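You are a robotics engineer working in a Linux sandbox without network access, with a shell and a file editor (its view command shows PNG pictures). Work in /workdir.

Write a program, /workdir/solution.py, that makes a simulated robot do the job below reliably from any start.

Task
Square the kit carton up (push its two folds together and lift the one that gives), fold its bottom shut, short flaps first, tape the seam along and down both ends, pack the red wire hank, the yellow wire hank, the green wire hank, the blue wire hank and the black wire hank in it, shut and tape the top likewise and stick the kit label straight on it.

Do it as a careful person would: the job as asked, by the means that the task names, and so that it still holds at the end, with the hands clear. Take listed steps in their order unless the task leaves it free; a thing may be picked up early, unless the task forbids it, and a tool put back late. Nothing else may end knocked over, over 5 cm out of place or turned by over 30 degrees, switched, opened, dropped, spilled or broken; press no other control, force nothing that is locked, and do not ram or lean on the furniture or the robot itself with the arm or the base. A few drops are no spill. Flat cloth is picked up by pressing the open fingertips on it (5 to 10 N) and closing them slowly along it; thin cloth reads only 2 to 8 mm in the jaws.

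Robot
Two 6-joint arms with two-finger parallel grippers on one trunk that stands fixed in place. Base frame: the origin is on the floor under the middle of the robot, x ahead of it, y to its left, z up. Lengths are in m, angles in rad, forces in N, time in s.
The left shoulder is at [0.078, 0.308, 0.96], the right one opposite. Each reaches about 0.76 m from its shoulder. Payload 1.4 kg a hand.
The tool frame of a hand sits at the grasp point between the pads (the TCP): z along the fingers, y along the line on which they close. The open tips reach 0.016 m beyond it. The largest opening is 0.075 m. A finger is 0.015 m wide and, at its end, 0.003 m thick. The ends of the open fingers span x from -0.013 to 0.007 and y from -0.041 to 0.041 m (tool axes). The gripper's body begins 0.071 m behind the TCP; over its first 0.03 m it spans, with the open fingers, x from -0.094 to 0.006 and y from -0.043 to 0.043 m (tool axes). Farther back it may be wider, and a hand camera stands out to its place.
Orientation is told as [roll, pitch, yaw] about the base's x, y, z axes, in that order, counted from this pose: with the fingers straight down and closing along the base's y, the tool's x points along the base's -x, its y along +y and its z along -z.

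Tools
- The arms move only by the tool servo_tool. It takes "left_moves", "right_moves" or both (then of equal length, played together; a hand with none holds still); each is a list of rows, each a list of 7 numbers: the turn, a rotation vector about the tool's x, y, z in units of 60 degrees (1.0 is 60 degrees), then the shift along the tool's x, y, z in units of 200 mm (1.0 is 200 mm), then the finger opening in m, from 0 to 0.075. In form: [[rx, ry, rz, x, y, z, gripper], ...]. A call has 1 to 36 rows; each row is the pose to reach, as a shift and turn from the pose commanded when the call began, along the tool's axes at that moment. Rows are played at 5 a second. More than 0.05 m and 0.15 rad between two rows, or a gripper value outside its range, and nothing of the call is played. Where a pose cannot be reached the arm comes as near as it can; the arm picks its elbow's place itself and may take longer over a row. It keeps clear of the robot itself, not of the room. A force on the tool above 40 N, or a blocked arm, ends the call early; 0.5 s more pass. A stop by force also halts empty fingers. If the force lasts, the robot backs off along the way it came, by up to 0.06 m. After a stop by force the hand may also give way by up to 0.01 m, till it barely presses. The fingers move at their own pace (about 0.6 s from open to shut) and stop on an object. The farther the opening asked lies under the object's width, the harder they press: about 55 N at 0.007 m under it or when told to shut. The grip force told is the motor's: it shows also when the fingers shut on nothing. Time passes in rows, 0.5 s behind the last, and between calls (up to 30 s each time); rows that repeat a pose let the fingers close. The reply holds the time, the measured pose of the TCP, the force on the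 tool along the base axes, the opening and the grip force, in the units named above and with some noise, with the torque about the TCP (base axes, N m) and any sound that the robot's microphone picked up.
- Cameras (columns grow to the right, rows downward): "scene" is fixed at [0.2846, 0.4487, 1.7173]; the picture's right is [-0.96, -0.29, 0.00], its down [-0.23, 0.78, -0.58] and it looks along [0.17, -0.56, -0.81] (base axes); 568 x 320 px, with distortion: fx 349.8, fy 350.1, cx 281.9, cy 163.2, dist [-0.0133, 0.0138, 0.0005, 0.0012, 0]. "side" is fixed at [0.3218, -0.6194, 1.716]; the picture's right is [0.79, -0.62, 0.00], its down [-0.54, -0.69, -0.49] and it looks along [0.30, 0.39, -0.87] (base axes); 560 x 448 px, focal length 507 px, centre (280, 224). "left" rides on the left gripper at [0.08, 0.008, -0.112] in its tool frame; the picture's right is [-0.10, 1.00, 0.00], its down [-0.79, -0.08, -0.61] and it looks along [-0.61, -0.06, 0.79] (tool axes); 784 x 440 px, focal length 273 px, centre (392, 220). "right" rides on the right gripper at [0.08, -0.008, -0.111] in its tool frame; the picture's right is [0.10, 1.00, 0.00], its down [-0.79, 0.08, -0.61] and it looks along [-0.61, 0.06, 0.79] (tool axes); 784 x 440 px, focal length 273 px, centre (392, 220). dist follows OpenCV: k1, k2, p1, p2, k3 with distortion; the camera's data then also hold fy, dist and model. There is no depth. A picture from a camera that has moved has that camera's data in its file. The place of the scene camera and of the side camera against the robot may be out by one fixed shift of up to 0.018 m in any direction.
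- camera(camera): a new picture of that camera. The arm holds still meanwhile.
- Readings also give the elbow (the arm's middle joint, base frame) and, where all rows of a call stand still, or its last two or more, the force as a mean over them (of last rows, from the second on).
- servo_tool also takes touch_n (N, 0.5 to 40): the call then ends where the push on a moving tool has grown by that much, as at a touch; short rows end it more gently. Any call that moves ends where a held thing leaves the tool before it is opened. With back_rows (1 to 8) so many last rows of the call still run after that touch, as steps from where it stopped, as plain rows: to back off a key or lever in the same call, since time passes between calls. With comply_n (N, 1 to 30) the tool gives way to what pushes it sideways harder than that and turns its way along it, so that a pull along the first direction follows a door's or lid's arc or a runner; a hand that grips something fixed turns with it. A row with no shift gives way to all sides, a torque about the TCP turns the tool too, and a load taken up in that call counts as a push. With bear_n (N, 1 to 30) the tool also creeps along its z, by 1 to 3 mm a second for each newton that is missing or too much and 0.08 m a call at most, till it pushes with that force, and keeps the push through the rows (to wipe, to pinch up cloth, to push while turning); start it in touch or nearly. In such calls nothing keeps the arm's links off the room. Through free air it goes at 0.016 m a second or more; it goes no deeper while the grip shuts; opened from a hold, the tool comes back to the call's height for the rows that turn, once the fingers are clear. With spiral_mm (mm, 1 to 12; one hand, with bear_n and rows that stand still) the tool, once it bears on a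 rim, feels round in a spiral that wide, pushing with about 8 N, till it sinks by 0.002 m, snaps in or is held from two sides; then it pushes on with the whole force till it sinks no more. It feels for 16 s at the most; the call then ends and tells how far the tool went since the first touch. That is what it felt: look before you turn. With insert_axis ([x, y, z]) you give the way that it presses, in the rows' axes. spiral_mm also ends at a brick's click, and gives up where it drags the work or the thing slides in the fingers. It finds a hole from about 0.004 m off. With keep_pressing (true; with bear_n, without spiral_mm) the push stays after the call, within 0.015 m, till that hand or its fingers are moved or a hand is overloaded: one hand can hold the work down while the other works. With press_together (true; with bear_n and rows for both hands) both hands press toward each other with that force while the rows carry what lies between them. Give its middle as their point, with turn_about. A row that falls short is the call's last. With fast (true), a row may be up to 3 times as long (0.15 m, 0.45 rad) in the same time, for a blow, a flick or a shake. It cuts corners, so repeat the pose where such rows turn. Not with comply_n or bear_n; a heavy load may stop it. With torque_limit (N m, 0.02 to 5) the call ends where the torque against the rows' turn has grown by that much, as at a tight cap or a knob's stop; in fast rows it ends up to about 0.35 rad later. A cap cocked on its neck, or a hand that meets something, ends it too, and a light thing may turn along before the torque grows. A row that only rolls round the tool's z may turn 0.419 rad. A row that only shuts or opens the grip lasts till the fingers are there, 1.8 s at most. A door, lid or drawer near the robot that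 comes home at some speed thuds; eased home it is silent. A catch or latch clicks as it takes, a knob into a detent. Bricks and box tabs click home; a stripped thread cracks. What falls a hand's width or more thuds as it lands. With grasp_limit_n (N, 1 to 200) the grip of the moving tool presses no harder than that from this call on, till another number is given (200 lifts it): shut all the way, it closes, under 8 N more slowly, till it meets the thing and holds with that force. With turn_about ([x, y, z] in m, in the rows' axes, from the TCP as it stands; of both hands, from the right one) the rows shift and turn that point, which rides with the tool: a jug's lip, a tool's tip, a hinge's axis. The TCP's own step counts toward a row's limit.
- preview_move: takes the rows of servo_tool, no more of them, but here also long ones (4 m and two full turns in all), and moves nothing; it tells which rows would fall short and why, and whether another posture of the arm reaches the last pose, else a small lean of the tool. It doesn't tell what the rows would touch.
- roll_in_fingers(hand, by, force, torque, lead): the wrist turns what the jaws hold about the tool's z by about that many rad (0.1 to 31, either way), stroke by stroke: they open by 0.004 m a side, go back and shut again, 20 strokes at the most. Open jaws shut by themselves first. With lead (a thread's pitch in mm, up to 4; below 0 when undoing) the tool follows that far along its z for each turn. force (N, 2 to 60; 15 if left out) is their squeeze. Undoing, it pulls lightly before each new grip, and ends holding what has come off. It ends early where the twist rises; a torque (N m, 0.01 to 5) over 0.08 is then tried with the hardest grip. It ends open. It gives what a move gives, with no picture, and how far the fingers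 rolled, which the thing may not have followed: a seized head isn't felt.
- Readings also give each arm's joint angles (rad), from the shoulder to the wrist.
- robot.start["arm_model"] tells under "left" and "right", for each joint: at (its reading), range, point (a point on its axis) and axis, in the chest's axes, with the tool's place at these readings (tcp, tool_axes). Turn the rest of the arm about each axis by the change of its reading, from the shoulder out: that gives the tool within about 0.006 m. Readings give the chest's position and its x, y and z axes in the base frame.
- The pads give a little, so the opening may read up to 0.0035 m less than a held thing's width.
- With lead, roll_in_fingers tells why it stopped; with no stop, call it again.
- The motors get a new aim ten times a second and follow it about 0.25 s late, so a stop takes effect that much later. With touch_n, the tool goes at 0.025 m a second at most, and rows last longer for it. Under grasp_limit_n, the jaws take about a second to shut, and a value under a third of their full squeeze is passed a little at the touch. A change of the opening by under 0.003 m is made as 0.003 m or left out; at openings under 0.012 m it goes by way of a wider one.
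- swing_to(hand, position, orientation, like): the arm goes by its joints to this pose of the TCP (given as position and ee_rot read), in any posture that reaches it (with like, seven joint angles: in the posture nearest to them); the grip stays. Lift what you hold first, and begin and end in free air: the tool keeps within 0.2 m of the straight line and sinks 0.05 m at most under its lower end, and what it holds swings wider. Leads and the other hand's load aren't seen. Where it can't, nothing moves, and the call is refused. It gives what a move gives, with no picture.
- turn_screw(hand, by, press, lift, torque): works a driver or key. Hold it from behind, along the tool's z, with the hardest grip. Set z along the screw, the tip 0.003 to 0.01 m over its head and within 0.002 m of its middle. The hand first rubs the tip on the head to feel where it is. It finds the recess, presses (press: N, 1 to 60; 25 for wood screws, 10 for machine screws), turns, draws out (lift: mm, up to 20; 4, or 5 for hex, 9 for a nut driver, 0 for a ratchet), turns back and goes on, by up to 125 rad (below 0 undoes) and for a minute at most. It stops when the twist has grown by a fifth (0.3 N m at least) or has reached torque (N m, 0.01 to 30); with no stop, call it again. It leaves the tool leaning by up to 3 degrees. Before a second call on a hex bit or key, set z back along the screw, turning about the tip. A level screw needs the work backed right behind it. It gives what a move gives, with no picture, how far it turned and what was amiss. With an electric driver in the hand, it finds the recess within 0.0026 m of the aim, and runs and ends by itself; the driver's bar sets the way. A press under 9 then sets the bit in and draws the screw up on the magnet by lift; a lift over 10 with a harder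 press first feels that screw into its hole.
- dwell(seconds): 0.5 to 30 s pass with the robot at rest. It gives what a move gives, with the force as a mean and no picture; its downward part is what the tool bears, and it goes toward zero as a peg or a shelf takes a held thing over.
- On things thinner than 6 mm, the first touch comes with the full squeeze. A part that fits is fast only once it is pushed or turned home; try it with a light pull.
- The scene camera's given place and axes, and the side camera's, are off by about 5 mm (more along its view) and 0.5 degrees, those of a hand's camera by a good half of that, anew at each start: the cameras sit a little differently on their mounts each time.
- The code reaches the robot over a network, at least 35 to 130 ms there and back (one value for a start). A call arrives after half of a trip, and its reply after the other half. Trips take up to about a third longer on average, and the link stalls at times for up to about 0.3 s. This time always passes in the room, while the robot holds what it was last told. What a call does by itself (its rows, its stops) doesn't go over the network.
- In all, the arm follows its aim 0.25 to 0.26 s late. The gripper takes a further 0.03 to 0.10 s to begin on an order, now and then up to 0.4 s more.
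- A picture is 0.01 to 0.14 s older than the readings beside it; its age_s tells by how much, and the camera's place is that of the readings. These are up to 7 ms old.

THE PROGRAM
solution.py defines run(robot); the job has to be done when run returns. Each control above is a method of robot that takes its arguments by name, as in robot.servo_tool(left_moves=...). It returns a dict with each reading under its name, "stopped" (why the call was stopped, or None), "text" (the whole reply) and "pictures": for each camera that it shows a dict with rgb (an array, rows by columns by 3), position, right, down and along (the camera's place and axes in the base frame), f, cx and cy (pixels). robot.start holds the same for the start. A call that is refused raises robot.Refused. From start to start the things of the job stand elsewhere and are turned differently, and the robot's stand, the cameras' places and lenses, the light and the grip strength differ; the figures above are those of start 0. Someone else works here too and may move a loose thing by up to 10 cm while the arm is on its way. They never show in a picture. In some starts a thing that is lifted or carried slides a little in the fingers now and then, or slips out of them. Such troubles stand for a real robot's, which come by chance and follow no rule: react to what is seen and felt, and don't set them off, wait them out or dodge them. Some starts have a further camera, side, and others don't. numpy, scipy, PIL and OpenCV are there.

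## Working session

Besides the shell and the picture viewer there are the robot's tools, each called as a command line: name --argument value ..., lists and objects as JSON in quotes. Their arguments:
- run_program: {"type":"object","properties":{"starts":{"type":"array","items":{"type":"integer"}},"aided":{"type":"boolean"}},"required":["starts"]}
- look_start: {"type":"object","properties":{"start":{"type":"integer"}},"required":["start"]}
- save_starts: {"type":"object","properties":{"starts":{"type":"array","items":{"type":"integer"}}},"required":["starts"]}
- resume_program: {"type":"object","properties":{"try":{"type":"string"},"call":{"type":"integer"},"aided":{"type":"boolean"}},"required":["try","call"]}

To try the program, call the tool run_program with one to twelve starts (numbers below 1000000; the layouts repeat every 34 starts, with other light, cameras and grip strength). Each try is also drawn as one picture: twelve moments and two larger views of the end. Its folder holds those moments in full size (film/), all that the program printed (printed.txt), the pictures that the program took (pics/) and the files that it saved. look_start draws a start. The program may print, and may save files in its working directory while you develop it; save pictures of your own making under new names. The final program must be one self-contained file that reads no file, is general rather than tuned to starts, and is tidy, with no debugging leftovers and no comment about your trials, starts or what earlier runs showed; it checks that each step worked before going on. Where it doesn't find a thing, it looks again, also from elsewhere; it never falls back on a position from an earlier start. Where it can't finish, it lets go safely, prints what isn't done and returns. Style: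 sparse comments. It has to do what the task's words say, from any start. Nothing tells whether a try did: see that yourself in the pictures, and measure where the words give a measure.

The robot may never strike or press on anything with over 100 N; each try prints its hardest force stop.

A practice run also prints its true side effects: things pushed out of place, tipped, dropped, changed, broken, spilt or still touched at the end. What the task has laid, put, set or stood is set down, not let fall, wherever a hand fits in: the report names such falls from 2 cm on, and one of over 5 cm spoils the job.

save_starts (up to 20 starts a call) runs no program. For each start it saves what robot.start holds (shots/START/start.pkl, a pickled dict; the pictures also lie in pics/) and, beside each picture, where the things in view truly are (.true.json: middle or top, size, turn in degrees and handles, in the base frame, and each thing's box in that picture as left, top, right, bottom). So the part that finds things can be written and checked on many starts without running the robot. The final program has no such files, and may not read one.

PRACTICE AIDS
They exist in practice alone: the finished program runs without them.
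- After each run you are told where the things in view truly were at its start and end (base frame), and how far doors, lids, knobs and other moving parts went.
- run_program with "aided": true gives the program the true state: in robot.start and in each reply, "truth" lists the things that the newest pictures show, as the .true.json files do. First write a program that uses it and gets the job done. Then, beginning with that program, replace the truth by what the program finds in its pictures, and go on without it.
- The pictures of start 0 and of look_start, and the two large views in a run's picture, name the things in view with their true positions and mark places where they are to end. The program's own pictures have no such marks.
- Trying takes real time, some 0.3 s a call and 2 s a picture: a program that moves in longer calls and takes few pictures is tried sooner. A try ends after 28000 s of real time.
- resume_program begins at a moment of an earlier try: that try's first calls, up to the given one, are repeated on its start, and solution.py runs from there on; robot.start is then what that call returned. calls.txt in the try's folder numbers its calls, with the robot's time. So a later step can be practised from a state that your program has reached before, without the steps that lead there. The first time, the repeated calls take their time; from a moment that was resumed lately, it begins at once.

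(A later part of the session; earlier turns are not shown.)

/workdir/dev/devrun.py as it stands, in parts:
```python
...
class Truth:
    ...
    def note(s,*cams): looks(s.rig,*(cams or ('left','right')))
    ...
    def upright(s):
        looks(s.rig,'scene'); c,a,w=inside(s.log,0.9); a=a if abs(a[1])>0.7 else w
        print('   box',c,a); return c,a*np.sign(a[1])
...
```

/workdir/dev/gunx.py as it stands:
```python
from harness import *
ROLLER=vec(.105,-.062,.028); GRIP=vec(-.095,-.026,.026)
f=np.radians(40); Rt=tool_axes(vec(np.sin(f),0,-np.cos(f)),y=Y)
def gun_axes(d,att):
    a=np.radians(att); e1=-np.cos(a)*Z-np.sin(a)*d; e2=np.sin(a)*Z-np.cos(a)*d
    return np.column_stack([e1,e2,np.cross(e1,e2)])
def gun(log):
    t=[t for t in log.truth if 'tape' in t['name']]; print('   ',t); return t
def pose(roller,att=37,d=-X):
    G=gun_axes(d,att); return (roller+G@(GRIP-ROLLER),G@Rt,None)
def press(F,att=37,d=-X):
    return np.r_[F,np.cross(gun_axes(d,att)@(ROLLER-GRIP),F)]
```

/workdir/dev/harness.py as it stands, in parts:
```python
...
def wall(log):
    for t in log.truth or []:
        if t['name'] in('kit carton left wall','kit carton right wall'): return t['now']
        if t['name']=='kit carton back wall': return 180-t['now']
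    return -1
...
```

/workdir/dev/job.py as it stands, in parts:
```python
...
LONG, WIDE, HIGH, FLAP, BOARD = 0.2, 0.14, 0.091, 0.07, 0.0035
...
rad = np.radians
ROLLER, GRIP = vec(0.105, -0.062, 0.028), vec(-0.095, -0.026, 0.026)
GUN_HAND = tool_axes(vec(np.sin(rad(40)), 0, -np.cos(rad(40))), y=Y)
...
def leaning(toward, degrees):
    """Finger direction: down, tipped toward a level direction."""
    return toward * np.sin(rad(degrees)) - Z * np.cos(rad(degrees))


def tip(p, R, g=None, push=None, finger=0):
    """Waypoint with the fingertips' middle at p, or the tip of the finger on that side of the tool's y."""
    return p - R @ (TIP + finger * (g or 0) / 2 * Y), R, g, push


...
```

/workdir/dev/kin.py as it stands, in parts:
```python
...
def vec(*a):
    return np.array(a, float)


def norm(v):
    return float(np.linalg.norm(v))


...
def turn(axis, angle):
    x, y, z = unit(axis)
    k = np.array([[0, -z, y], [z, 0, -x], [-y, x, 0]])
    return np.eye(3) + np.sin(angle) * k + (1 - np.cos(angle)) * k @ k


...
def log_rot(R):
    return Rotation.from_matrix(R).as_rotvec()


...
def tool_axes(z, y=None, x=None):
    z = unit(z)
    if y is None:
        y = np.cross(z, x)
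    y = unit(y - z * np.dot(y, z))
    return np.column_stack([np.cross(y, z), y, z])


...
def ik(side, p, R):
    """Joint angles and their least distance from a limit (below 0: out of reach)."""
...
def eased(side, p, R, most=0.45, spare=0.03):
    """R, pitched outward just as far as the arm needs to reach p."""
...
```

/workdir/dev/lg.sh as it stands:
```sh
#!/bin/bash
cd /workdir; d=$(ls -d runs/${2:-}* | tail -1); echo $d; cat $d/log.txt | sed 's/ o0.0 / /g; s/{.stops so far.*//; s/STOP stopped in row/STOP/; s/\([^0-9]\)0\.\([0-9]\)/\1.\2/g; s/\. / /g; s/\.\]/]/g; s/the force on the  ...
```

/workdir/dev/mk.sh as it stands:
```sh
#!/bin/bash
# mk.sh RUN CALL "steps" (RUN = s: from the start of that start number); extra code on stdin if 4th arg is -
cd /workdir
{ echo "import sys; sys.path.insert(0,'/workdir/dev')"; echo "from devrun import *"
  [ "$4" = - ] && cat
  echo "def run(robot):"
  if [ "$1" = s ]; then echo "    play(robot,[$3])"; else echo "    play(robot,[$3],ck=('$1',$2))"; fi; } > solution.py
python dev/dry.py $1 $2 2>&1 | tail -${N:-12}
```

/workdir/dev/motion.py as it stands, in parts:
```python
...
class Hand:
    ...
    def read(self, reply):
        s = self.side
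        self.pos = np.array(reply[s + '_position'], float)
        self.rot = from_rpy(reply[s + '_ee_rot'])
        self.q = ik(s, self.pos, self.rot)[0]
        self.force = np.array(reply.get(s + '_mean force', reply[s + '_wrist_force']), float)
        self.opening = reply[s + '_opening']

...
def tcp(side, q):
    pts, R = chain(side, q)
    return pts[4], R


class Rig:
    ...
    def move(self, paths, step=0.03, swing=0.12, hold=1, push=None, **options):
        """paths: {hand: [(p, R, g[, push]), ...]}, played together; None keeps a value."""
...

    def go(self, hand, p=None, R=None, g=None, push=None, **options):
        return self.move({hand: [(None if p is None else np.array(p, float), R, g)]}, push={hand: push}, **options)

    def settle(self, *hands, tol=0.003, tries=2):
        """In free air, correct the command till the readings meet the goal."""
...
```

```bash
cd /workdir; python - <<'E'
s=open('/workdir/dev/job.py').read()
s+='''
    def put_gun_back(self):
        rig, R = self.rig, self.right
        p, rot = self.rest
        rig.move({R: [(R.p - 0.1 * Y, None, None), (p + 0.2 * Z, rot, None), (p + 0.02 * Z, rot, None)]})
        rig.settle(R)
        rig.go(R, p - 0.002 * Z, step=0.005)
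        R.weight = None
        rig.go(R, p, hold=2)
        rig.go(R, g=0.06, hold=3)
        rig.go(R, p + 0.12 * Z)

    def tip_over(self, spot=vec(0.49, -0.15, 0)):
        """Squeeze the box between the hands and lay it on its far end wall; the open left fingers do the turning."""
        rig, L, R = self.rig, self.left, self.right
        c, across = self.eyes.upright()
        ahead = np.cross(across, Z)

        def hold(middle, angle, gap=0.0, force=0.0):
            up = turn(across, rad(angle)) @ Z
            tilt = rad(np.interp(angle, (0, 30, 90), (30, 5, -12)))
            reach = (WIDE / 2 + 0.003 + gap) * across
            return {L: tip(middle + reach, tool_axes(-across * np.cos(tilt) - up * np.sin(tilt), x=-up), 0.06, -force * across),
                    R: tip(middle - reach, tool_axes(leaning(across, 55) + 0.35 * ahead, x=-ahead), 0, force * across)}

        def through(*holds, **options):
            return rig.move({h: [both[h] for both in holds] for h in (L, R)}, **options)
        start, end = vec(*c[:2], TABLE + 0.118), vec(*spot[:2], TABLE + LONG / 2 + 0.002)
        through(hold(start + 0.09 * Z, 0, 0.05), hold(start, 0, 0.02))
        rig.settle(L, R)
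        through(hold(start, 0), hold(start, 0, force=9), step=0.006, hold=3)
        self.eyes.note('scene')
        through(hold(start + 0.03 * Z, 10, force=9), hold(start + 0.045 * Z, 40, force=9), hold((start + end) / 2 + 0.05 * Z, 65, force=9),
                hold(end + 0.015 * Z, 90, force=9), step=0.015, swing=0.08)
        self.eyes.note('scene')
        through(hold(end - 0.003 * Z, 90, force=9), hold(end, 90, force=2), hold(end, 90, 0.03), step=0.006)
        through(hold(end + 0.1 * Z, 90, 0.08))
        self.eyes.note('scene')
'''
open('/workdir/dev/job.py','w').write(s)
E
dev/mk.sh 054 98 "away,'put_gun_back','tip_over'" - <<'E'
def away(job):
    L=job.left; job.rig.move({L:[(L.p+0.03*Z,None,None),(L.p+0.06*Z+0.1*Y,None,None)]})
E
```

```text
  File "/workdir/dev/devrun.py", line 22, in play
    (name(job,*args) if callable(name) else getattr(job,name)(*args))
                                            ~~~~~~~~~~~~~~~~~^^^^^^^
  File "/workdir/dev/job.py", line 213, in put_gun_back
    rig.move({R: [(R.p - 0.1 * Y, None, None), (p + 0.2 * Z, rot, None), (p + 0.02 * Z, rot, None)]})
    ~~~~~~~~^^^^^^^^^^^^^^^^^^^^^^^^^^^^^^^^^^^^^^^^^^^^^^^^^^^^^^^^^^^^^^^^^^^^^^^^^^^^^^^^^^^^^^^^^
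  File "/workdir/dev/dry.py", line 42, in move
    return old(self,paths,**k)
  File "/workdir/dev/motion.py", line 129, in move
    raise Failed(f'the {h.side} hand cannot reach {poses[h][worst + 1][0].round(3)} {v[worst][0].round(2)}')
motion.Failed: the right hand cannot reach [ 0.233 -0.231  1.137] [-0.61 -0.35  1.96  1.81 -1.06  0.5 ]
1 line 213 gap 0.243 {'r': -0.29}
```

```bash
cd /workdir; python - <<'E'
s=open('/workdir/dev/motion.py').read()
s=s.replace('''    def go(self''','''    def travel(self, paths, **options):
        """Like move, but by the joints from waypoint to waypoint, which keeps them within their ranges."""
        dense = {h: [] for h in paths}
        last = {h: (h.p, h.R) for h in paths}
        for i in range(max(map(len, paths.values()))):
            legs = {}
            for h, path in paths.items():
                p, R, g = path[min(i, len(path) - 1)][:3]
                p, R = last[h][0] if p is None else p, last[h][1] if R is None else R
                legs[h] = ik(h.side, *last[h])[0], ik(h.side, p, eased(h.side, p, R))[0], g
                last[h] = tcp(h.side, legs[h][1])
            ends = [(tcp(h.side, a), tcp(h.side, b), np.abs(b - a).max()) for h, (a, b, g) in legs.items()]
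            n = int(max(max(norm(b[0] - a[0]) / 0.034, norm(log_rot(a[1].T @ b[1])) / 0.11, q / 0.2) for a, b, q in ends)) + 1
            for h, (a, b, g) in legs.items():
                dense[h] += [(*tcp(h.side, a + (b - a) * (k + 1) / n), g) for k in range(n)]
        return self.move(dense, step=0.045, swing=0.14, **options)

    def go(self''')
open('/workdir/dev/motion.py','w').write(s)
s=open('/workdir/dev/job.py').read()
s=s.replace("rig.move({R: [(R.p - 0.1 * Y, None, None), (p + 0.2 * Z, rot, None), (p + 0.02 * Z, rot, None)]})","rig.travel({R: [(p + 0.24 * Z, rot, None), (p + 0.12 * Z, rot, None)]})\n        rig.go(R, p + 0.02 * Z)")
open('/workdir/dev/job.py','w').write(s)
E
python dev/dry.py 054 98 | tail; python - <<'E'
import sys; sys.path.insert(0,'/workdir/dev')
from geo import *
from job import *
from gunx import pose
a=ik('right',*pose(vec(.302,-.133,.946),30)[:2])[0]; G=turn(Z,rad(7)); p=vec(.402,-.55,.766+.24); b=ik('right',p,G@GUN_HAND)[0]
for t in np.linspace(0,1,9):
    P,R=tcp('right',a+(b-a)*t); Gx=R@GUN_HAND.T; print(P,P+Gx@(ROLLER-GRIP),P+Gx@(vec(0,0,.028)-GRIP))
E
```

```text
dry run ok
[ 0.233 -0.131  1.137] [ 0.302 -0.133  0.946] [ 0.303 -0.133  1.068]
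[ 0.269 -0.154  1.131] [ 0.377 -0.178  0.96 ] [ 0.352 -0.161  1.078]
[ 0.304 -0.187  1.119] [ 0.443 -0.23   0.977] [ 0.396 -0.196  1.085]
[ 0.337 -0.229  1.105] [ 0.499 -0.286  0.996] [ 0.433 -0.237  1.086]
[ 0.365 -0.28   1.087] [ 0.543 -0.343  1.012] [ 0.464 -0.284  1.083]
[ 0.387 -0.34   1.068] [ 0.576 -0.4    1.024] [ 0.486 -0.335  1.073]
[ 0.402 -0.406  1.048] [ 0.598 -0.456  1.028] [ 0.499 -0.391  1.057]
[ 0.407 -0.477  1.027] [ 0.607 -0.51   1.023] [ 0.501 -0.451  1.035]
[ 0.402 -0.55   1.006] [ 0.605 -0.561  1.008] [ 0.493 -0.513  1.008]
```

resume_program --try "runs/054_start20" --call 98 --aided true

```text
start 20: the program ran to its end; ended at 209 s after 20 calls; force stops 0; side effects: none; picture: runs/055_start20/film.png
truly, at the start (base frame, m): kit carton middle [0.497, -0.132, 0.742], turned -83.0 degrees; wire hank middle [0.654, -0.028, 0.753], turned -131.0 degrees; kit carton inside top [0.458, -0.137, 0.813], turned -83.0 degrees; wire hank middle [0.385, 0.316, 0.753], turned -86.0 degrees; wire hank middle [0.45, 0.219, 0.753], turned 1.0 degrees; wire hank middle [0.305, -0.012, 0.753], turned -104.0 degrees; wire hank middle [0.444, 0.095, 0.753], turned 32.0 degrees; kit label middle [0.598, 0.134, 0.815], turned -96.0 degrees; kit carton left bottom flap middle [0.416, -0.112, 0.748], turned to 0.0 degrees (shut 90.0, open 0.0); kit carton front bottom flap middle [0.416, -0.142, 0.742], turned to 0.0 degrees (shut 90.0, open 0.0); kit carton back bottom flap middle [0.434, -0.281, 0.751], turned to 0.0 degrees (shut 90.0, open 0.0); kit carton left wall middle [0.493, -0.102, 0.748], turned to 2.0 degrees (shut 90.0, open 0.0); kit carton right bottom flap middle [0.442, -0.31, 0.744], turned to -0.0 degrees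 (shut 90.0, open 0.0); kit carton back wall middle [0.515, -0.27, 0.751], turned to 178.0 degrees (shut 90.0, open 0.0); kit carton right wall middle [0.518, -0.3, 0.744], turned to 2.0 degrees (shut 90.0, open 0.0); kit carton left top flap middle [0.57, -0.092, 0.748], turned to 0.0 degrees (shut 90.0, open 0.0)
truly, at the end (base frame, m): kit carton middle [0.425, -0.061, 0.856], turned 169.0 degrees; wire hank middle [0.654, -0.028, 0.753], turned -131.0 degrees; kit carton inside top [0.411, -0.132, 0.896], turned 169.0 degrees; wire hank middle [0.385, 0.316, 0.753], turned -86.0 degrees; wire hank middle [0.45, 0.219, 0.753], turned 1.0 degrees; wire hank middle [0.305, -0.012, 0.753], turned -104.0 degrees; wire hank middle [0.444, 0.095, 0.753], turned 32.0 degrees; kit label middle [0.598, 0.134, 0.815], turned -96.0 degrees; kit carton front bottom flap middle [0.418, -0.096, 0.902], turned to 90.3 degrees (shut 90.0, open 0.0); kit carton back wall middle [0.404, -0.203, 0.856], turned to 87.4 degrees (shut 90.0, open 0.0); kit carton left bottom flap middle [0.479, -0.147, 0.898], turned to 90.0 degrees (shut 90.0, open 0.0); kit carton back bottom flap middle [0.411, -0.168, 0.902], turned to 90.2 degrees (shut 90.0, open 0.0); kit carton left wall middle [0.514, -0.152, 0.856], turned to 92.6 degrees (shut 90.0, open 0.0); kit carton front top flap middle [0.426, -0.061, 0.775], turned to -0.9 degrees (shut 90.0, open 0.0); kit carton right bottom flap middle [0.35, -0.118, 0.898], turned to 90.0 degrees (shut 90.0, open 0.0); kit carton back top flap middle [0.404, -0.202, 0.775], turned to 1.3 degrees (shut 90.0, open 0.0)
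truly, parts that move: kit carton left bottom flap turns from 90 (shut) to 0 (open) degrees: 0 at the start, 0 to 90 on the way, 90 at the end; kit carton front bottom flap turns from 90 (shut) to 0 (open) degrees: 0 at the start, 0 to 90.3 on the way, 90.3 at the end; kit carton back bottom flap turns from 90 (shut) to 0 (open) degrees: 0 at the start, 0 to 90.4 on the way, 90.2 at the end; kit carton left wall turns from 90 (shut) to 0 (open) degrees: 2 at the start, 2 to 92.6 on the way, 92.6 at the end; kit carton right bottom flap turns from 90 (shut) to 0 (open) degrees: -0 at the start, -0 to 90.1 on the way, 90 at the end; kit carton back wall turns from 90 (shut) to 0 (open) degrees: 178 at the start, 87.4 to 178 on the way, 87.4 at the end; kit carton right wall turns from 90 (shut) to 0 (open) degrees: 2 at the start, 2 to 92.6 on the way, 92.6 at the end; kit carton left top flap turns from 90 (shut) to 0 (open) degrees: 0 at the start, 0 to 1.4 on the way, 1.4 at the end
```

```bash
cd /workdir; dev/lg.sh; python dev/sheet.py 055 2 0.8
```

```text
runs/055_start20
== <function away at 0x7fb1f663ba60>
#99 t173.3  L[.36 .032 .974][-.98 -.17 .24] F[5 -3 -0] e[0 1 2][0 0 0]
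      C[.437, -.051, .856] yaw-179.0 tilt90 FBF=90 FTF=2 KBF=90 LBF=90 RBF=90 RW=93
CHECKPOINT 99
== put_gun_back
#100 t178.8  R[.401 -.554 .884][-.01 -.7 .12] F[-0 -1 -0] o.0217 e[0 -3 -2][0 0 0]
#101 t180.4  R[.4 -.555 .783][-.01 -.7 .13] F[0 0 0] o.0217 e[-1 -4 -3][-1 0 0]
#102 t181.5  R[.403 -.553 .785][-.01 -.71 .13] F[5 -6 -11] o.0217 e[1 -2 -1][0 -1 0]
#103 t183.3  R[.407 -.554 .768][-.01 -.72 .14] F[-0 -2 2] o.0217 e[5 -3 4][0 -1 0]
#104 t184.6  R[.406 -.554 .767][-.01 -.71 .13] F[3 -5 -2] o.0217 e[5 -3 1][0 -1 0]
#105 t186.4  R[.406 -.555 .767][-.02 -.71 .14] F[-0 0 -0] o.0598 e[4 -4 1][-1 -1 0] {'right hand out of reach, approached as far as the arm can': "row 1 (row 1: the arm can't take that pose 
#106 t188.1  R[.395 -.541 .888][-.04 -.73 .15] F[1 0 -4] o.0598 e[-6 10 2][-1 -1 0]
CHECKPOINT 106
== tip_over
#107 cam scene (1.2s)
   box [ .438 -.123  .9  ] [-.017  1     0   ]
#108 t192.7  L[.434 -.013 .858][-.04 -1.04 -1.52] F[1 2 4] o.0601 e[-2 1 -5][1 1 0] R[.424 -.214 .862][.98 -.18 -.26] F[0 -2 3] e[-8 14 -4][0 1 0]
      C[.437, -.051, .856] yaw-179.0 tilt90 FBF=90 FTF=2 KBF=90 KTF=1 LBF=90 RBF=90 RW=93
#109 t193.6 swing_to R[.433 -.227 .869][.98 -.21 -.27] F[-7 5 2] o.0
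#110 t194.6  L[.436 -.014 .86 ][0 -1.04 -1.56] F[6 -2 -2] o.0601 e[0 1 -4][0 0 0] R[.43 -.227 .866][.98 -.19 -.26] F[-8 4 1] e[-2 1 0][0 0 0]
#111 t195.6  L[.437 -.015 .862][-0 -1.04 -1.55] F[1 -0 -7] o.0601 e[0 0 -1][0 0 0]
#112 t198.1  L[.435 -.038 .864][0 -1.05 -1.56] F[-9 13 2] o.0601 e[-1 -4 1][0 0 0] R[.43 -.205 .864][.99 -.18 -.26] F[6 -11 -4] e[-2 3 -2][0 1 0]
      C[.437, -.048, .856] yaw-179.0 tilt90 FBF=90 FTF=1 KBF=90 KTF=1 LBF=90 RBF=90 RW=93
#113 cam scene (1.8s)
#114 t203.7  L[.496 -.061 .894][-1.66 -.08 .26] F[-6 13 10] o.0598 e[14 1 37][-4 -5 2] R[.479 -.229 .867][1.01 -.17 -.26] F[-11 -4 2] e[-5 6 2][2 1 1]
      C[.515, -.076, .891] yaw170.0 tilt88 FBF=90 FTF=-1 KBF=90 KTF=3 LBF=90 RBF=90 RW=93
#115 cam scene (1.2s)
#116 t206.5  L[.483 -.032 .855][-1.59 -0 .23] F[5 -2 -4] o.0601 e[1 0 13][-1 -1 0] R[.485 -.265 .852][.99 -.19 -.26] F[-9 7 2] e[1 0 2][0 0 0]
      C[.425, -.061, .856] yaw169.0 tilt90 FBF=90 FTF=-1 KBF=90 KTF=1 LBF=90 LTF=1 LW=93
#117 t208.3  L[.481 .019 .945][-1.57 .02 .23] F[6 -2 -5] o.0601 e[0 1 3][0 1 0] R[.486 -.316 .947][.99 -.19 -.27] F[-7 6 -2] e[1 -1 -3][0 0 0]
      C[.425, -.061, .856] yaw169.0 tilt90 FBF=90 FTF=-1 KBF=90 KTF=1 LBF=90 LW=93 RBF=90
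#118 cam scene (1.1s)
CHECKPOINT 118
/workdir/runs/055_start20 4
```

View /workdir/out/a.png

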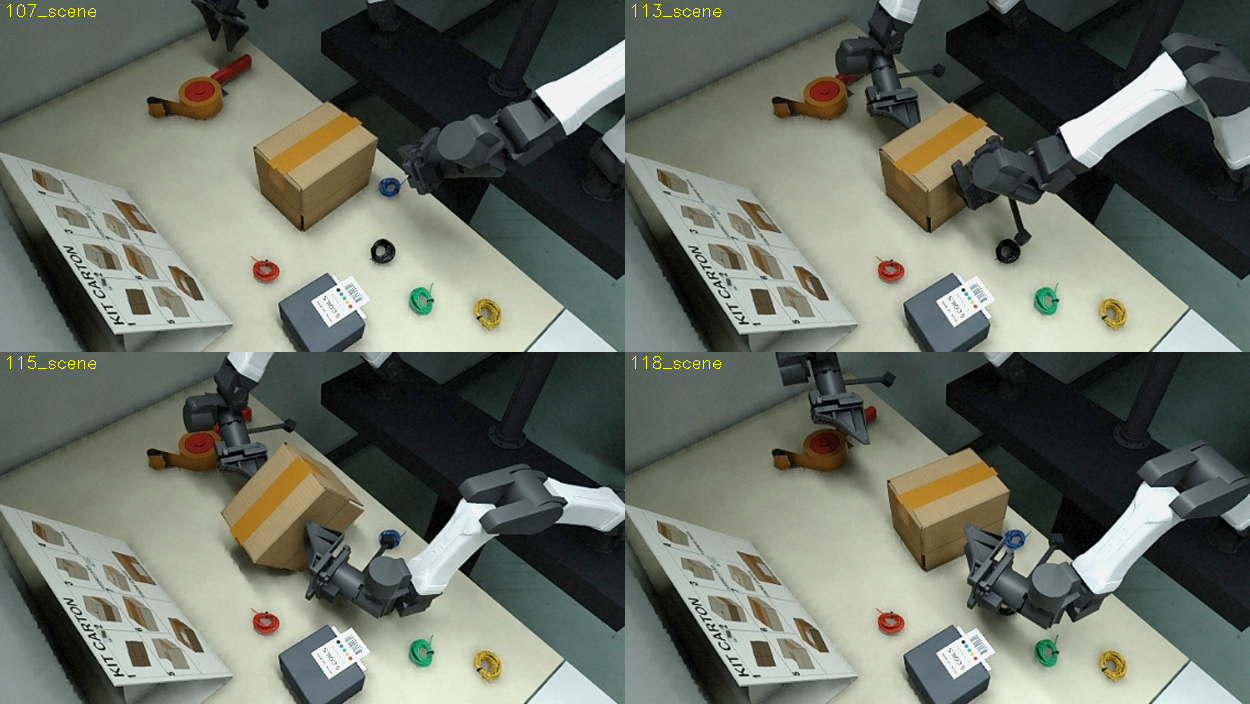

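```bash
cd /workdir; python - <<'E'
s=open('/workdir/dev/job.py').read()
i=s.index("    def tip_over(")
s=s[:i]+'''    def tip_over(self, spot=vec(0.53, -0.15, 0)):
        """Squeeze the box near its far top edge and walk it over its far lower edge, onto that end wall."""
        rig, hands = self.rig, (self.left, self.right)
        c, across = self.eyes.upright()
        ahead = np.cross(across, Z)

        def through(*steps, **options):
            def pose(h, middle, gap=0.0, squeeze=0.0, push=0 * Z):
                inward = -SIDES[h.side] * across
                R = tool_axes(leaning(inward, 50) + 0.35 * ahead, x=-ahead)
                return tip(middle - (WIDE / 2 + 0.004 + gap) * inward, R, 0, squeeze * inward + push)
            return rig.move({h: [pose(h, *step) for step in steps] for h in hands}, **options)
        edge = vec(*c[:2], TABLE) + 0.099 * ahead
        spoke = lambda angle: np.sin(rad(angle)) * ahead + np.cos(rad(angle)) * Z
        start, end = edge + 0.145 * spoke(-9), vec(*spot[:2], TABLE + 0.026)
        through((start + 0.07 * Z, 0.05), (start, 0.02))
        rig.settle(*hands)
        through((start,), (start, 0, 9), step=0.006, hold=2)
        self.eyes.note('scene')
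        through(*[(edge + 0.145 * spoke(a), 0, 9, -4 * spoke(min(a, 5))) for a in (-9, 0, 12, 24)], step=0.008)
        self.eyes.note('scene')
        top = edge + 0.145 * spoke(24)
        through((top - 0.03 * Z, 0, 9, -2 * Z), (end + 0.02 * Z, 0, 9, -Z), (end, 0, 9), step=0.012)
        through((end, 0, 2), (end, 0.03), (end + 0.1 * Z, 0.06), step=0.015)
        self.eyes.note('scene')
'''
open('/workdir/dev/job.py','w').write(s)
E
dev/mk.sh 055 106 "'tip_over'"
```

```text
dry run ok
```

resume_program --try "runs/055_start20" --call 106 --aided true

```text
start 20: the program ran to its end; ended at 207 s after 12 calls; force stops 0; side effects: none; picture: runs/056_start20/film.png
truly, at the start (base frame, m): kit carton middle [0.497, -0.132, 0.742], turned -83.0 degrees; wire hank middle [0.654, -0.028, 0.753], turned -131.0 degrees; kit carton inside top [0.458, -0.137, 0.813], turned -83.0 degrees; wire hank middle [0.385, 0.316, 0.753], turned -86.0 degrees; wire hank middle [0.45, 0.219, 0.753], turned 1.0 degrees; wire hank middle [0.305, -0.012, 0.753], turned -104.0 degrees; wire hank middle [0.444, 0.095, 0.753], turned 32.0 degrees; kit label middle [0.598, 0.134, 0.815], turned -96.0 degrees; kit carton left bottom flap middle [0.416, -0.112, 0.748], turned to 0.0 degrees (shut 90.0, open 0.0); kit carton front bottom flap middle [0.416, -0.142, 0.742], turned to 0.0 degrees (shut 90.0, open 0.0); kit carton back bottom flap middle [0.434, -0.281, 0.751], turned to 0.0 degrees (shut 90.0, open 0.0); kit carton left wall middle [0.493, -0.102, 0.748], turned to 2.0 degrees (shut 90.0, open 0.0); kit carton right bottom flap middle [0.442, -0.31, 0.744], turned to -0.0 degrees (shut 90.0, open 0.0); kit carton back wall middle [0.515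, -0.27, 0.751], turned to 178.0 degrees (shut 90.0, open 0.0); kit carton right wall middle [0.518, -0.3, 0.744], turned to 2.0 degrees (shut 90.0, open 0.0); kit carton left top flap middle [0.57, -0.092, 0.748], turned to 0.0 degrees (shut 90.0, open 0.0)
truly, at the end (base frame, m): kit carton middle [0.467, -0.068, 0.856], turned 173.0 degrees; wire hank middle [0.654, -0.028, 0.753], turned -131.0 degrees; kit carton inside top [0.458, -0.14, 0.896], turned 173.0 degrees; wire hank middle [0.385, 0.316, 0.753], turned -86.0 degrees; wire hank middle [0.45, 0.219, 0.753], turned 1.0 degrees; wire hank middle [0.305, -0.012, 0.753], turned -104.0 degrees; wire hank middle [0.444, 0.095, 0.753], turned 32.0 degrees; kit label middle [0.598, 0.135, 0.815], turned -96.0 degrees; kit carton back wall middle [0.455, -0.212, 0.856], turned to 87.4 degrees (shut 90.0, open 0.0); kit carton front bottom flap middle [0.462, -0.104, 0.902], turned to 90.3 degrees (shut 90.0, open 0.0); kit carton front top flap middle [0.466, -0.069, 0.775], turned to 1.7 degrees (shut 90.0, open 0.0); kit carton back bottom flap middle [0.46, -0.176, 0.902], turned to 90.2 degrees (shut 90.0, open 0.0); kit carton left bottom flap middle [0.527, -0.15, 0.898], turned to 90.0 degrees (shut 90.0, open 0.0); kit carton left wall middle [0.562, -0.152, 0.856], turned to 92.6 degrees (shut 90.0, open 0.0); kit carton back top flap middle [0.456, -0.211, 0.775], turned to 1.8 degrees (shut 90.0, open 0.0); kit carton left top flap middle [0.562, -0.152, 0.779], turned to -0.0 degrees (shut 90.0, open 0.0)
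truly, parts that move: kit carton left bottom flap turns from 90 (shut) to 0 (open) degrees: 0 at the start, 0 to 90 on the way, 90 at the end; kit carton front bottom flap turns from 90 (shut) to 0 (open) degrees: 0 at the start, 0 to 90.3 on the way, 90.3 at the end; kit carton back bottom flap turns from 90 (shut) to 0 (open) degrees: 0 at the start, 0 to 90.2 on the way, 90.2 at the end; kit carton left wall turns from 90 (shut) to 0 (open) degrees: 2 at the start, 2 to 92.6 on the way, 92.6 at the end; kit carton right bottom flap turns from 90 (shut) to 0 (open) degrees: -0 at the start, -0 to 90 on the way, 90 at the end; kit carton back wall turns from 90 (shut) to 0 (open) degrees: 178 at the start, 87.4 to 178 on the way, 87.4 at the end; kit carton right wall turns from 90 (shut) to 0 (open) degrees: 2 at the start, 2 to 92.6 on the way, 92.6 at the end; kit carton left top flap turns from 90 (shut) to 0 (open) degrees: 0 at the start, 0 to 0 on the way, -0 at the end
```

```bash
cd /workdir; dev/lg.sh; python dev/sheet.py 056 2 0.8
```

```text
runs/056_start20
== tip_over
#107 cam scene (1.3s)
   box [ .438 -.123  .9  ] [-.017  1     0   ]
#108 t192.1  L[.503 -.017 .885][-.89 -.2 .28] F[1 1 5] e[-1 0 -7][1 1 0] R[.501 -.212 .886][.9 -.21 -.24] F[0 -3 4] e[-7 15 -6][0 0 0]
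      C[.437, -.051, .856] yaw-179.0 tilt90 FBF=90 FTF=2 KBF=90 KTF=1 LBF=90 LW=93
#109 t193.0 swing_to R[.511 -.225 .898][.9 -.23 -.26] F[-9 4 0] o.0
#110 t194.0  L[.505 -.016 .888][-.9 -.21 .28] F[8 -3 -2] e[1 1 -5][0 0 0] R[.507 -.226 .892][.9 -.21 -.24] F[-12 5 -1] e[-1 0 0][0 0 0]
#111 t195.0  L[.505 -.016 .893][-.9 -.21 .29] F[10 -5 -2] e[1 1 1][0 0 0]
#112 t197.1  L[.503 -.041 .891][-.91 -.21 .28] F[-10 13 1] e[-2 -4 -1][0 0 0] R[.506 -.203 .89 ][.9 -.2 -.24] F[11 -11 -1] e[-2 4 -2][0 1 0]
      C[.437, -.05, .856] yaw-179.0 tilt90 FBF=90 FTF=1 KBF=90 KTF=1 LBF=90 LW=93
#113 cam scene (1.5s)
#114 t200.5  L[.558 -.045 .852][-.85 -.12 .22] F[-19 11 2] e[-29 -9 -30][1 6 -3] R[.586 -.203 .867][.88 -.2 -.24] F[-15 -5 3] e[-3 2 -15][-1 1 0]
      C[.486, -.067, .856] yaw-169.0 tilt90 FBF=90 KBF=90 KTF=1 LBF=90 LW=93
#115 cam scene (1.4s)
#116 t204.1  L[.53 -.075 .79 ][-.95 -.26 .3 ] F[-9 11 6] e[9 -10 15][-2 -3 1] R[.511 -.222 .778][.96 -.16 -.23] F[-2 -6 4] e[-13 13 3][4 2 1]
      C[.467, -.067, .856] yaw173.0 tilt90 FBF=90 FTF=9 KBF=90 KTF=10 LBF=90 LW=93
#117 t207.1  L[.52 -.006 .876][-.9 -.22 .27] F[0 -2 -6] e[1 -1 1][0 -1 0] R[.525 -.294 .876][.92 -.21 -.24] F[-0 1 -6] e[1 1 1][1 0 0]
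      C[.467, -.068, .856] yaw173.0 tilt90 FBF=90 FTF=2 KBF=90 KTF=2 LBF=90 LW=93
#118 cam scene (1.1s)
CHECKPOINT 118
/workdir/runs/056_start20 4
```

View /workdir/out/a.png

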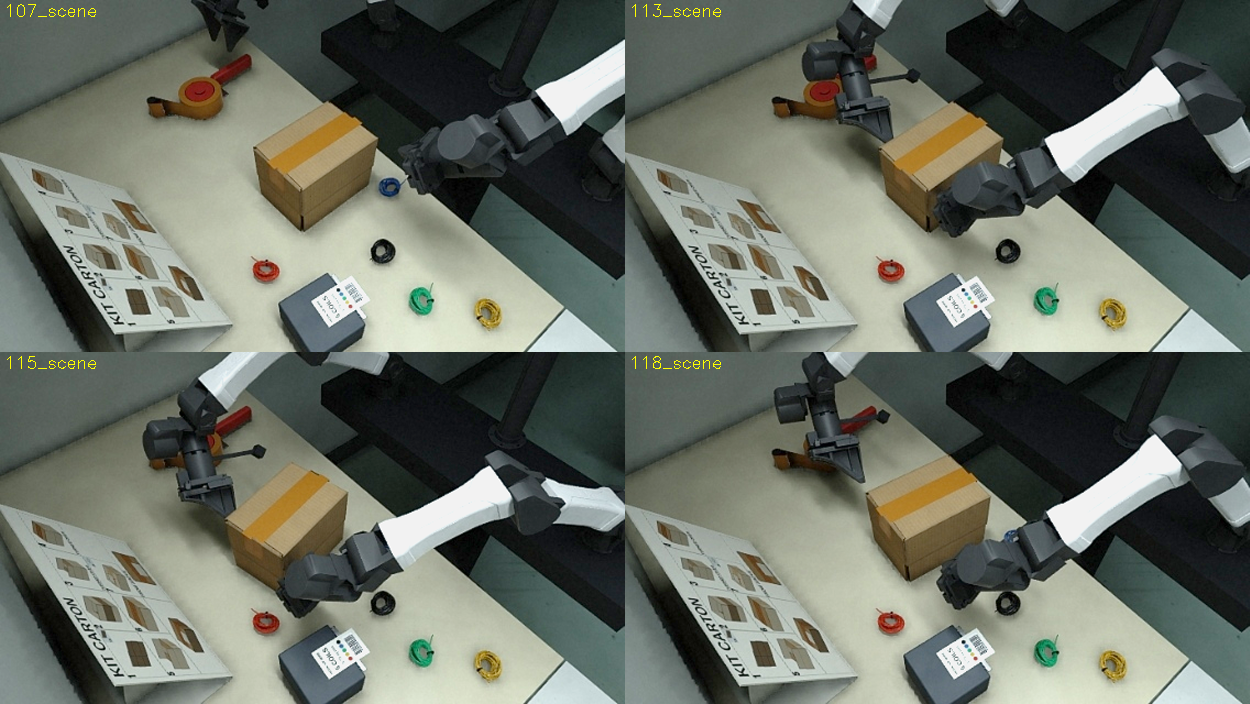

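```bash
cd /workdir; python - <<'E'
s=open('/workdir/dev/job.py').read()
i=s.index("        edge = vec(*c[:2], TABLE) + 0.099")
s=s[:i]+'''        start, end = vec(*c[:2], TABLE + 0.088) - 0.072 * ahead, vec(*spot[:2], TABLE + 0.173)
        through((start + 0.11 * Z, 0.05), (start, 0.02))
        rig.settle(*hands)
        through((start,), (start, 0, 7), step=0.006, hold=2)
        self.eyes.note('scene')
        through((start + 0.05 * Z + 0.01 * ahead, 0, 7), step=0.01)
        self.eyes.note('scene')
        through((end - 0.05 * ahead + 0.04 * Z, 0, 7), step=0.01)
        self.eyes.note('scene')
        through((end, 0, 7), step=0.008)
        through((end, 0, 1), (end, 0.03), (end + 0.08 * Z, 0.06), step=0.015)
        self.eyes.note('scene')
'''
s=s.replace("def tip_over(self, spot=vec(0.53, -0.15, 0))","def tip_over(self, spot=vec(0.47, -0.15, 0))").replace("tool_axes(leaning(inward, 50) + 0.35 * ahead, x=-ahead)","tool_axes(leaning(inward, 58) + 0.3 * ahead, x=-ahead)")
open('/workdir/dev/job.py','w').write(s)
E
dev/mk.sh 055 106 "'tip_over'"
```

```text
dry run ok
```

resume_program --try "runs/055_start20" --call 106 --aided true

```text
start 20: the program ran to its end; ended at 207 s after 13 calls; force stops 0; side effects: none; picture: runs/057_start20/film.png
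truly, at the start (base frame, m): kit carton middle [0.497, -0.132, 0.742], turned -83.0 degrees; wire hank middle [0.654, -0.028, 0.753], turned -131.0 degrees; kit carton inside top [0.458, -0.137, 0.813], turned -83.0 degrees; wire hank middle [0.385, 0.316, 0.753], turned -86.0 degrees; wire hank middle [0.45, 0.219, 0.753], turned 1.0 degrees; wire hank middle [0.305, -0.012, 0.753], turned -104.0 degrees; wire hank middle [0.444, 0.095, 0.753], turned 32.0 degrees; kit label middle [0.598, 0.134, 0.815], turned -96.0 degrees; kit carton left bottom flap middle [0.416, -0.112, 0.748], turned to 0.0 degrees (shut 90.0, open 0.0); kit carton front bottom flap middle [0.416, -0.142, 0.742], turned to 0.0 degrees (shut 90.0, open 0.0); kit carton back bottom flap middle [0.434, -0.281, 0.751], turned to 0.0 degrees (shut 90.0, open 0.0); kit carton left wall middle [0.493, -0.102, 0.748], turned to 2.0 degrees (shut 90.0, open 0.0); kit carton right bottom flap middle [0.442, -0.31, 0.744], turned to -0.0 degrees (shut 90.0, open 0.0); kit carton back wall middle [0.515, -0.27, 0.751], turned to 178.0 degrees (shut 90.0, open 0.0); kit carton right wall middle [0.518, -0.3, 0.744], turned to 2.0 degrees (shut 90.0, open 0.0); kit carton left top flap middle [0.57, -0.092, 0.748], turned to 0.0 degrees (shut 90.0, open 0.0)
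truly, at the end (base frame, m): kit carton middle [0.438, -0.084, 0.787], turned -28.0 degrees; wire hank middle [0.654, -0.028, 0.753], turned -131.0 degrees; wire hank middle [0.385, 0.316, 0.753], turned -86.0 degrees; wire hank middle [0.45, 0.219, 0.753], turned 1.0 degrees; wire hank middle [0.305, -0.012, 0.753], turned -104.0 degrees; wire hank middle [0.444, 0.095, 0.753], turned 32.0 degrees; kit label middle [0.598, 0.134, 0.815], turned -96.0 degrees; kit carton front top flap middle [0.438, -0.085, 0.869], turned to 1.1 degrees (shut 90.0, open 0.0); kit carton right top flap middle [0.491, -0.194, 0.865], turned to 0.0 degrees (shut 90.0, open 0.0); kit carton back top flap middle [0.365, -0.208, 0.869], turned to 1.0 degrees (shut 90.0, open 0.0); kit carton left top flap middle [0.312, -0.099, 0.865], turned to 0.3 degrees (shut 90.0, open 0.0); kit carton right wall middle [0.491, -0.194, 0.787], turned to 92.6 degrees (shut 90.0, open 0.0); kit carton back wall middle [0.365, -0.208, 0.787], turned to 87.4 degrees (shut 90.0, open 0.0); kit carton left wall middle [0.312, -0.098, 0.787], turned to 92.6 degrees (shut 90.0, open 0.0); kit carton front bottom flap middle [0.421, -0.116, 0.742], turned to 90.3 degrees (shut 90.0, open 0.0); kit carton right bottom flap middle [0.461, -0.176, 0.746], turned to 90.0 degrees (shut 90.0, open 0.0)
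truly, parts that move: kit carton left bottom flap turns from 90 (shut) to 0 (open) degrees: 0 at the start, 0 to 90 on the way, 90 at the end; kit carton front bottom flap turns from 90 (shut) to 0 (open) degrees: 0 at the start, 0 to 90.3 on the way, 90.3 at the end; kit carton back bottom flap turns from 90 (shut) to 0 (open) degrees: 0 at the start, 0 to 90.2 on the way, 90.2 at the end; kit carton left wall turns from 90 (shut) to 0 (open) degrees: 2 at the start, 2 to 92.6 on the way, 92.6 at the end; kit carton right bottom flap turns from 90 (shut) to 0 (open) degrees: -0 at the start, -0 to 90 on the way, 90 at the end; kit carton back wall turns from 90 (shut) to 0 (open) degrees: 178 at the start, 87.4 to 178 on the way, 87.4 at the end; kit carton right wall turns from 90 (shut) to 0 (open) degrees: 2 at the start, 2 to 92.6 on the way, 92.6 at the end; kit carton left top flap turns from 90 (shut) to 0 (open) degrees: 0 at the start, 0 to 0.3 on the way, 0.3 at the end
```

```bash
cd /workdir; dev/lg.sh; python dev/sheet.py 057 3 0.65
```

```text
runs/057_start20
== tip_over
#107 cam scene (1.2s)
   box [ .438 -.123  .9  ] [-.017  1     0   ]
#108 t192.1  L[.356 -.017 .833][-1.02 -.14 .27] F[-2 4 6] e[-1 1 -3][0 1 0] R[.351 -.216 .834][1.04 -.14 -.23] F[-1 -3 4] e[-10 15 -2][0 0 0]
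      C[.437, -.051, .856] yaw-179.0 tilt90 FBF=90 FTF=2 KBF=90 KTF=1 RBF=90 RW=93
#109 t193.0 swing_to R[.363 -.23 .839][1.03 -.18 -.24] F[-5 6 3] o.0
#110 t194.0  R[.359 -.229 .836][1.03 -.15 -.23] F[-7 6 2] e[-2 1 0][0 0 0]
#111 t196.0  L[.358 -.042 .839][-1.04 -.16 .26] F[-6 11 5] e[1 -3 3][-1 0 0] R[.356 -.209 .833][1.03 -.14 -.23] F[5 -10 -4] e[-4 2 -2][0 1 0]
      C[.438, -.051, .856] yaw180.0 tilt90 FBF=90 FTF=1 KBF=90 KTF=1 RBF=90 RW=93
#112 cam scene (1.1s)
#113 t198.2  L[.366 -.041 .884][-1.03 -.16 .26] F[-2 4 -7] e[-1 -3 -2][0 0 0] R[.369 -.209 .884][1.03 -.14 -.23] F[-2 -5 -7] e[-1 1 -1][0 1 0]
      C[.451, -.049, .878] yaw-179.0 tilt89 FBF=90 FTF=1 KBF=90 KTF=1 RBF=90 RW=93
#114 cam scene (1.3s)
#115 t201.2  L[.408 -.067 .957][-1.03 -.15 .25] F[-9 10 -1] e[-3 -2 -4][0 0 -1] R[.414 -.232 .966][1.06 -.16 -.22] F[-7 -0 2] e[0 5 6][2 0 1]
      C[.402, -.082, .851] yaw5.0 tilt87 FBF=90 FTF=1 KBF=90 KTF=1 LBF=90 RBF=90 RW=93
#116 cam scene (1.1s)
#117 t204.1  L[.464 -.069 .923][-1.06 -.18 .26] F[-9 8 1] e[3 -5 3][-1 -2 0] R[.468 -.233 .927][1.06 -.17 -.23] F[-8 -3 0] e[4 3 7][1 -1 0]
      C[.419, -.077, .837] yaw-3.0 tilt89 FBF=90 FTF=1 KBF=90 KTF=1 RBF=90 RW=93
#118 t206.8  L[.461 -.004 1.002][-1.04 -.16 .26] F[0 -2 -5] e[1 0 2][0 -1 0] R[.466 -.296 1.001][1.04 -.16 -.23] F[-11 8 -4] e[1 0 0][0 0 0]
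      C[.438, -.084, .787] yaw-28.0 tilt90 FBF=90 FTF=1 KTF=1 LW=93 RW=93
#119 cam scene (1.4s)
CHECKPOINT 119
/workdir/runs/057_start20 6
```

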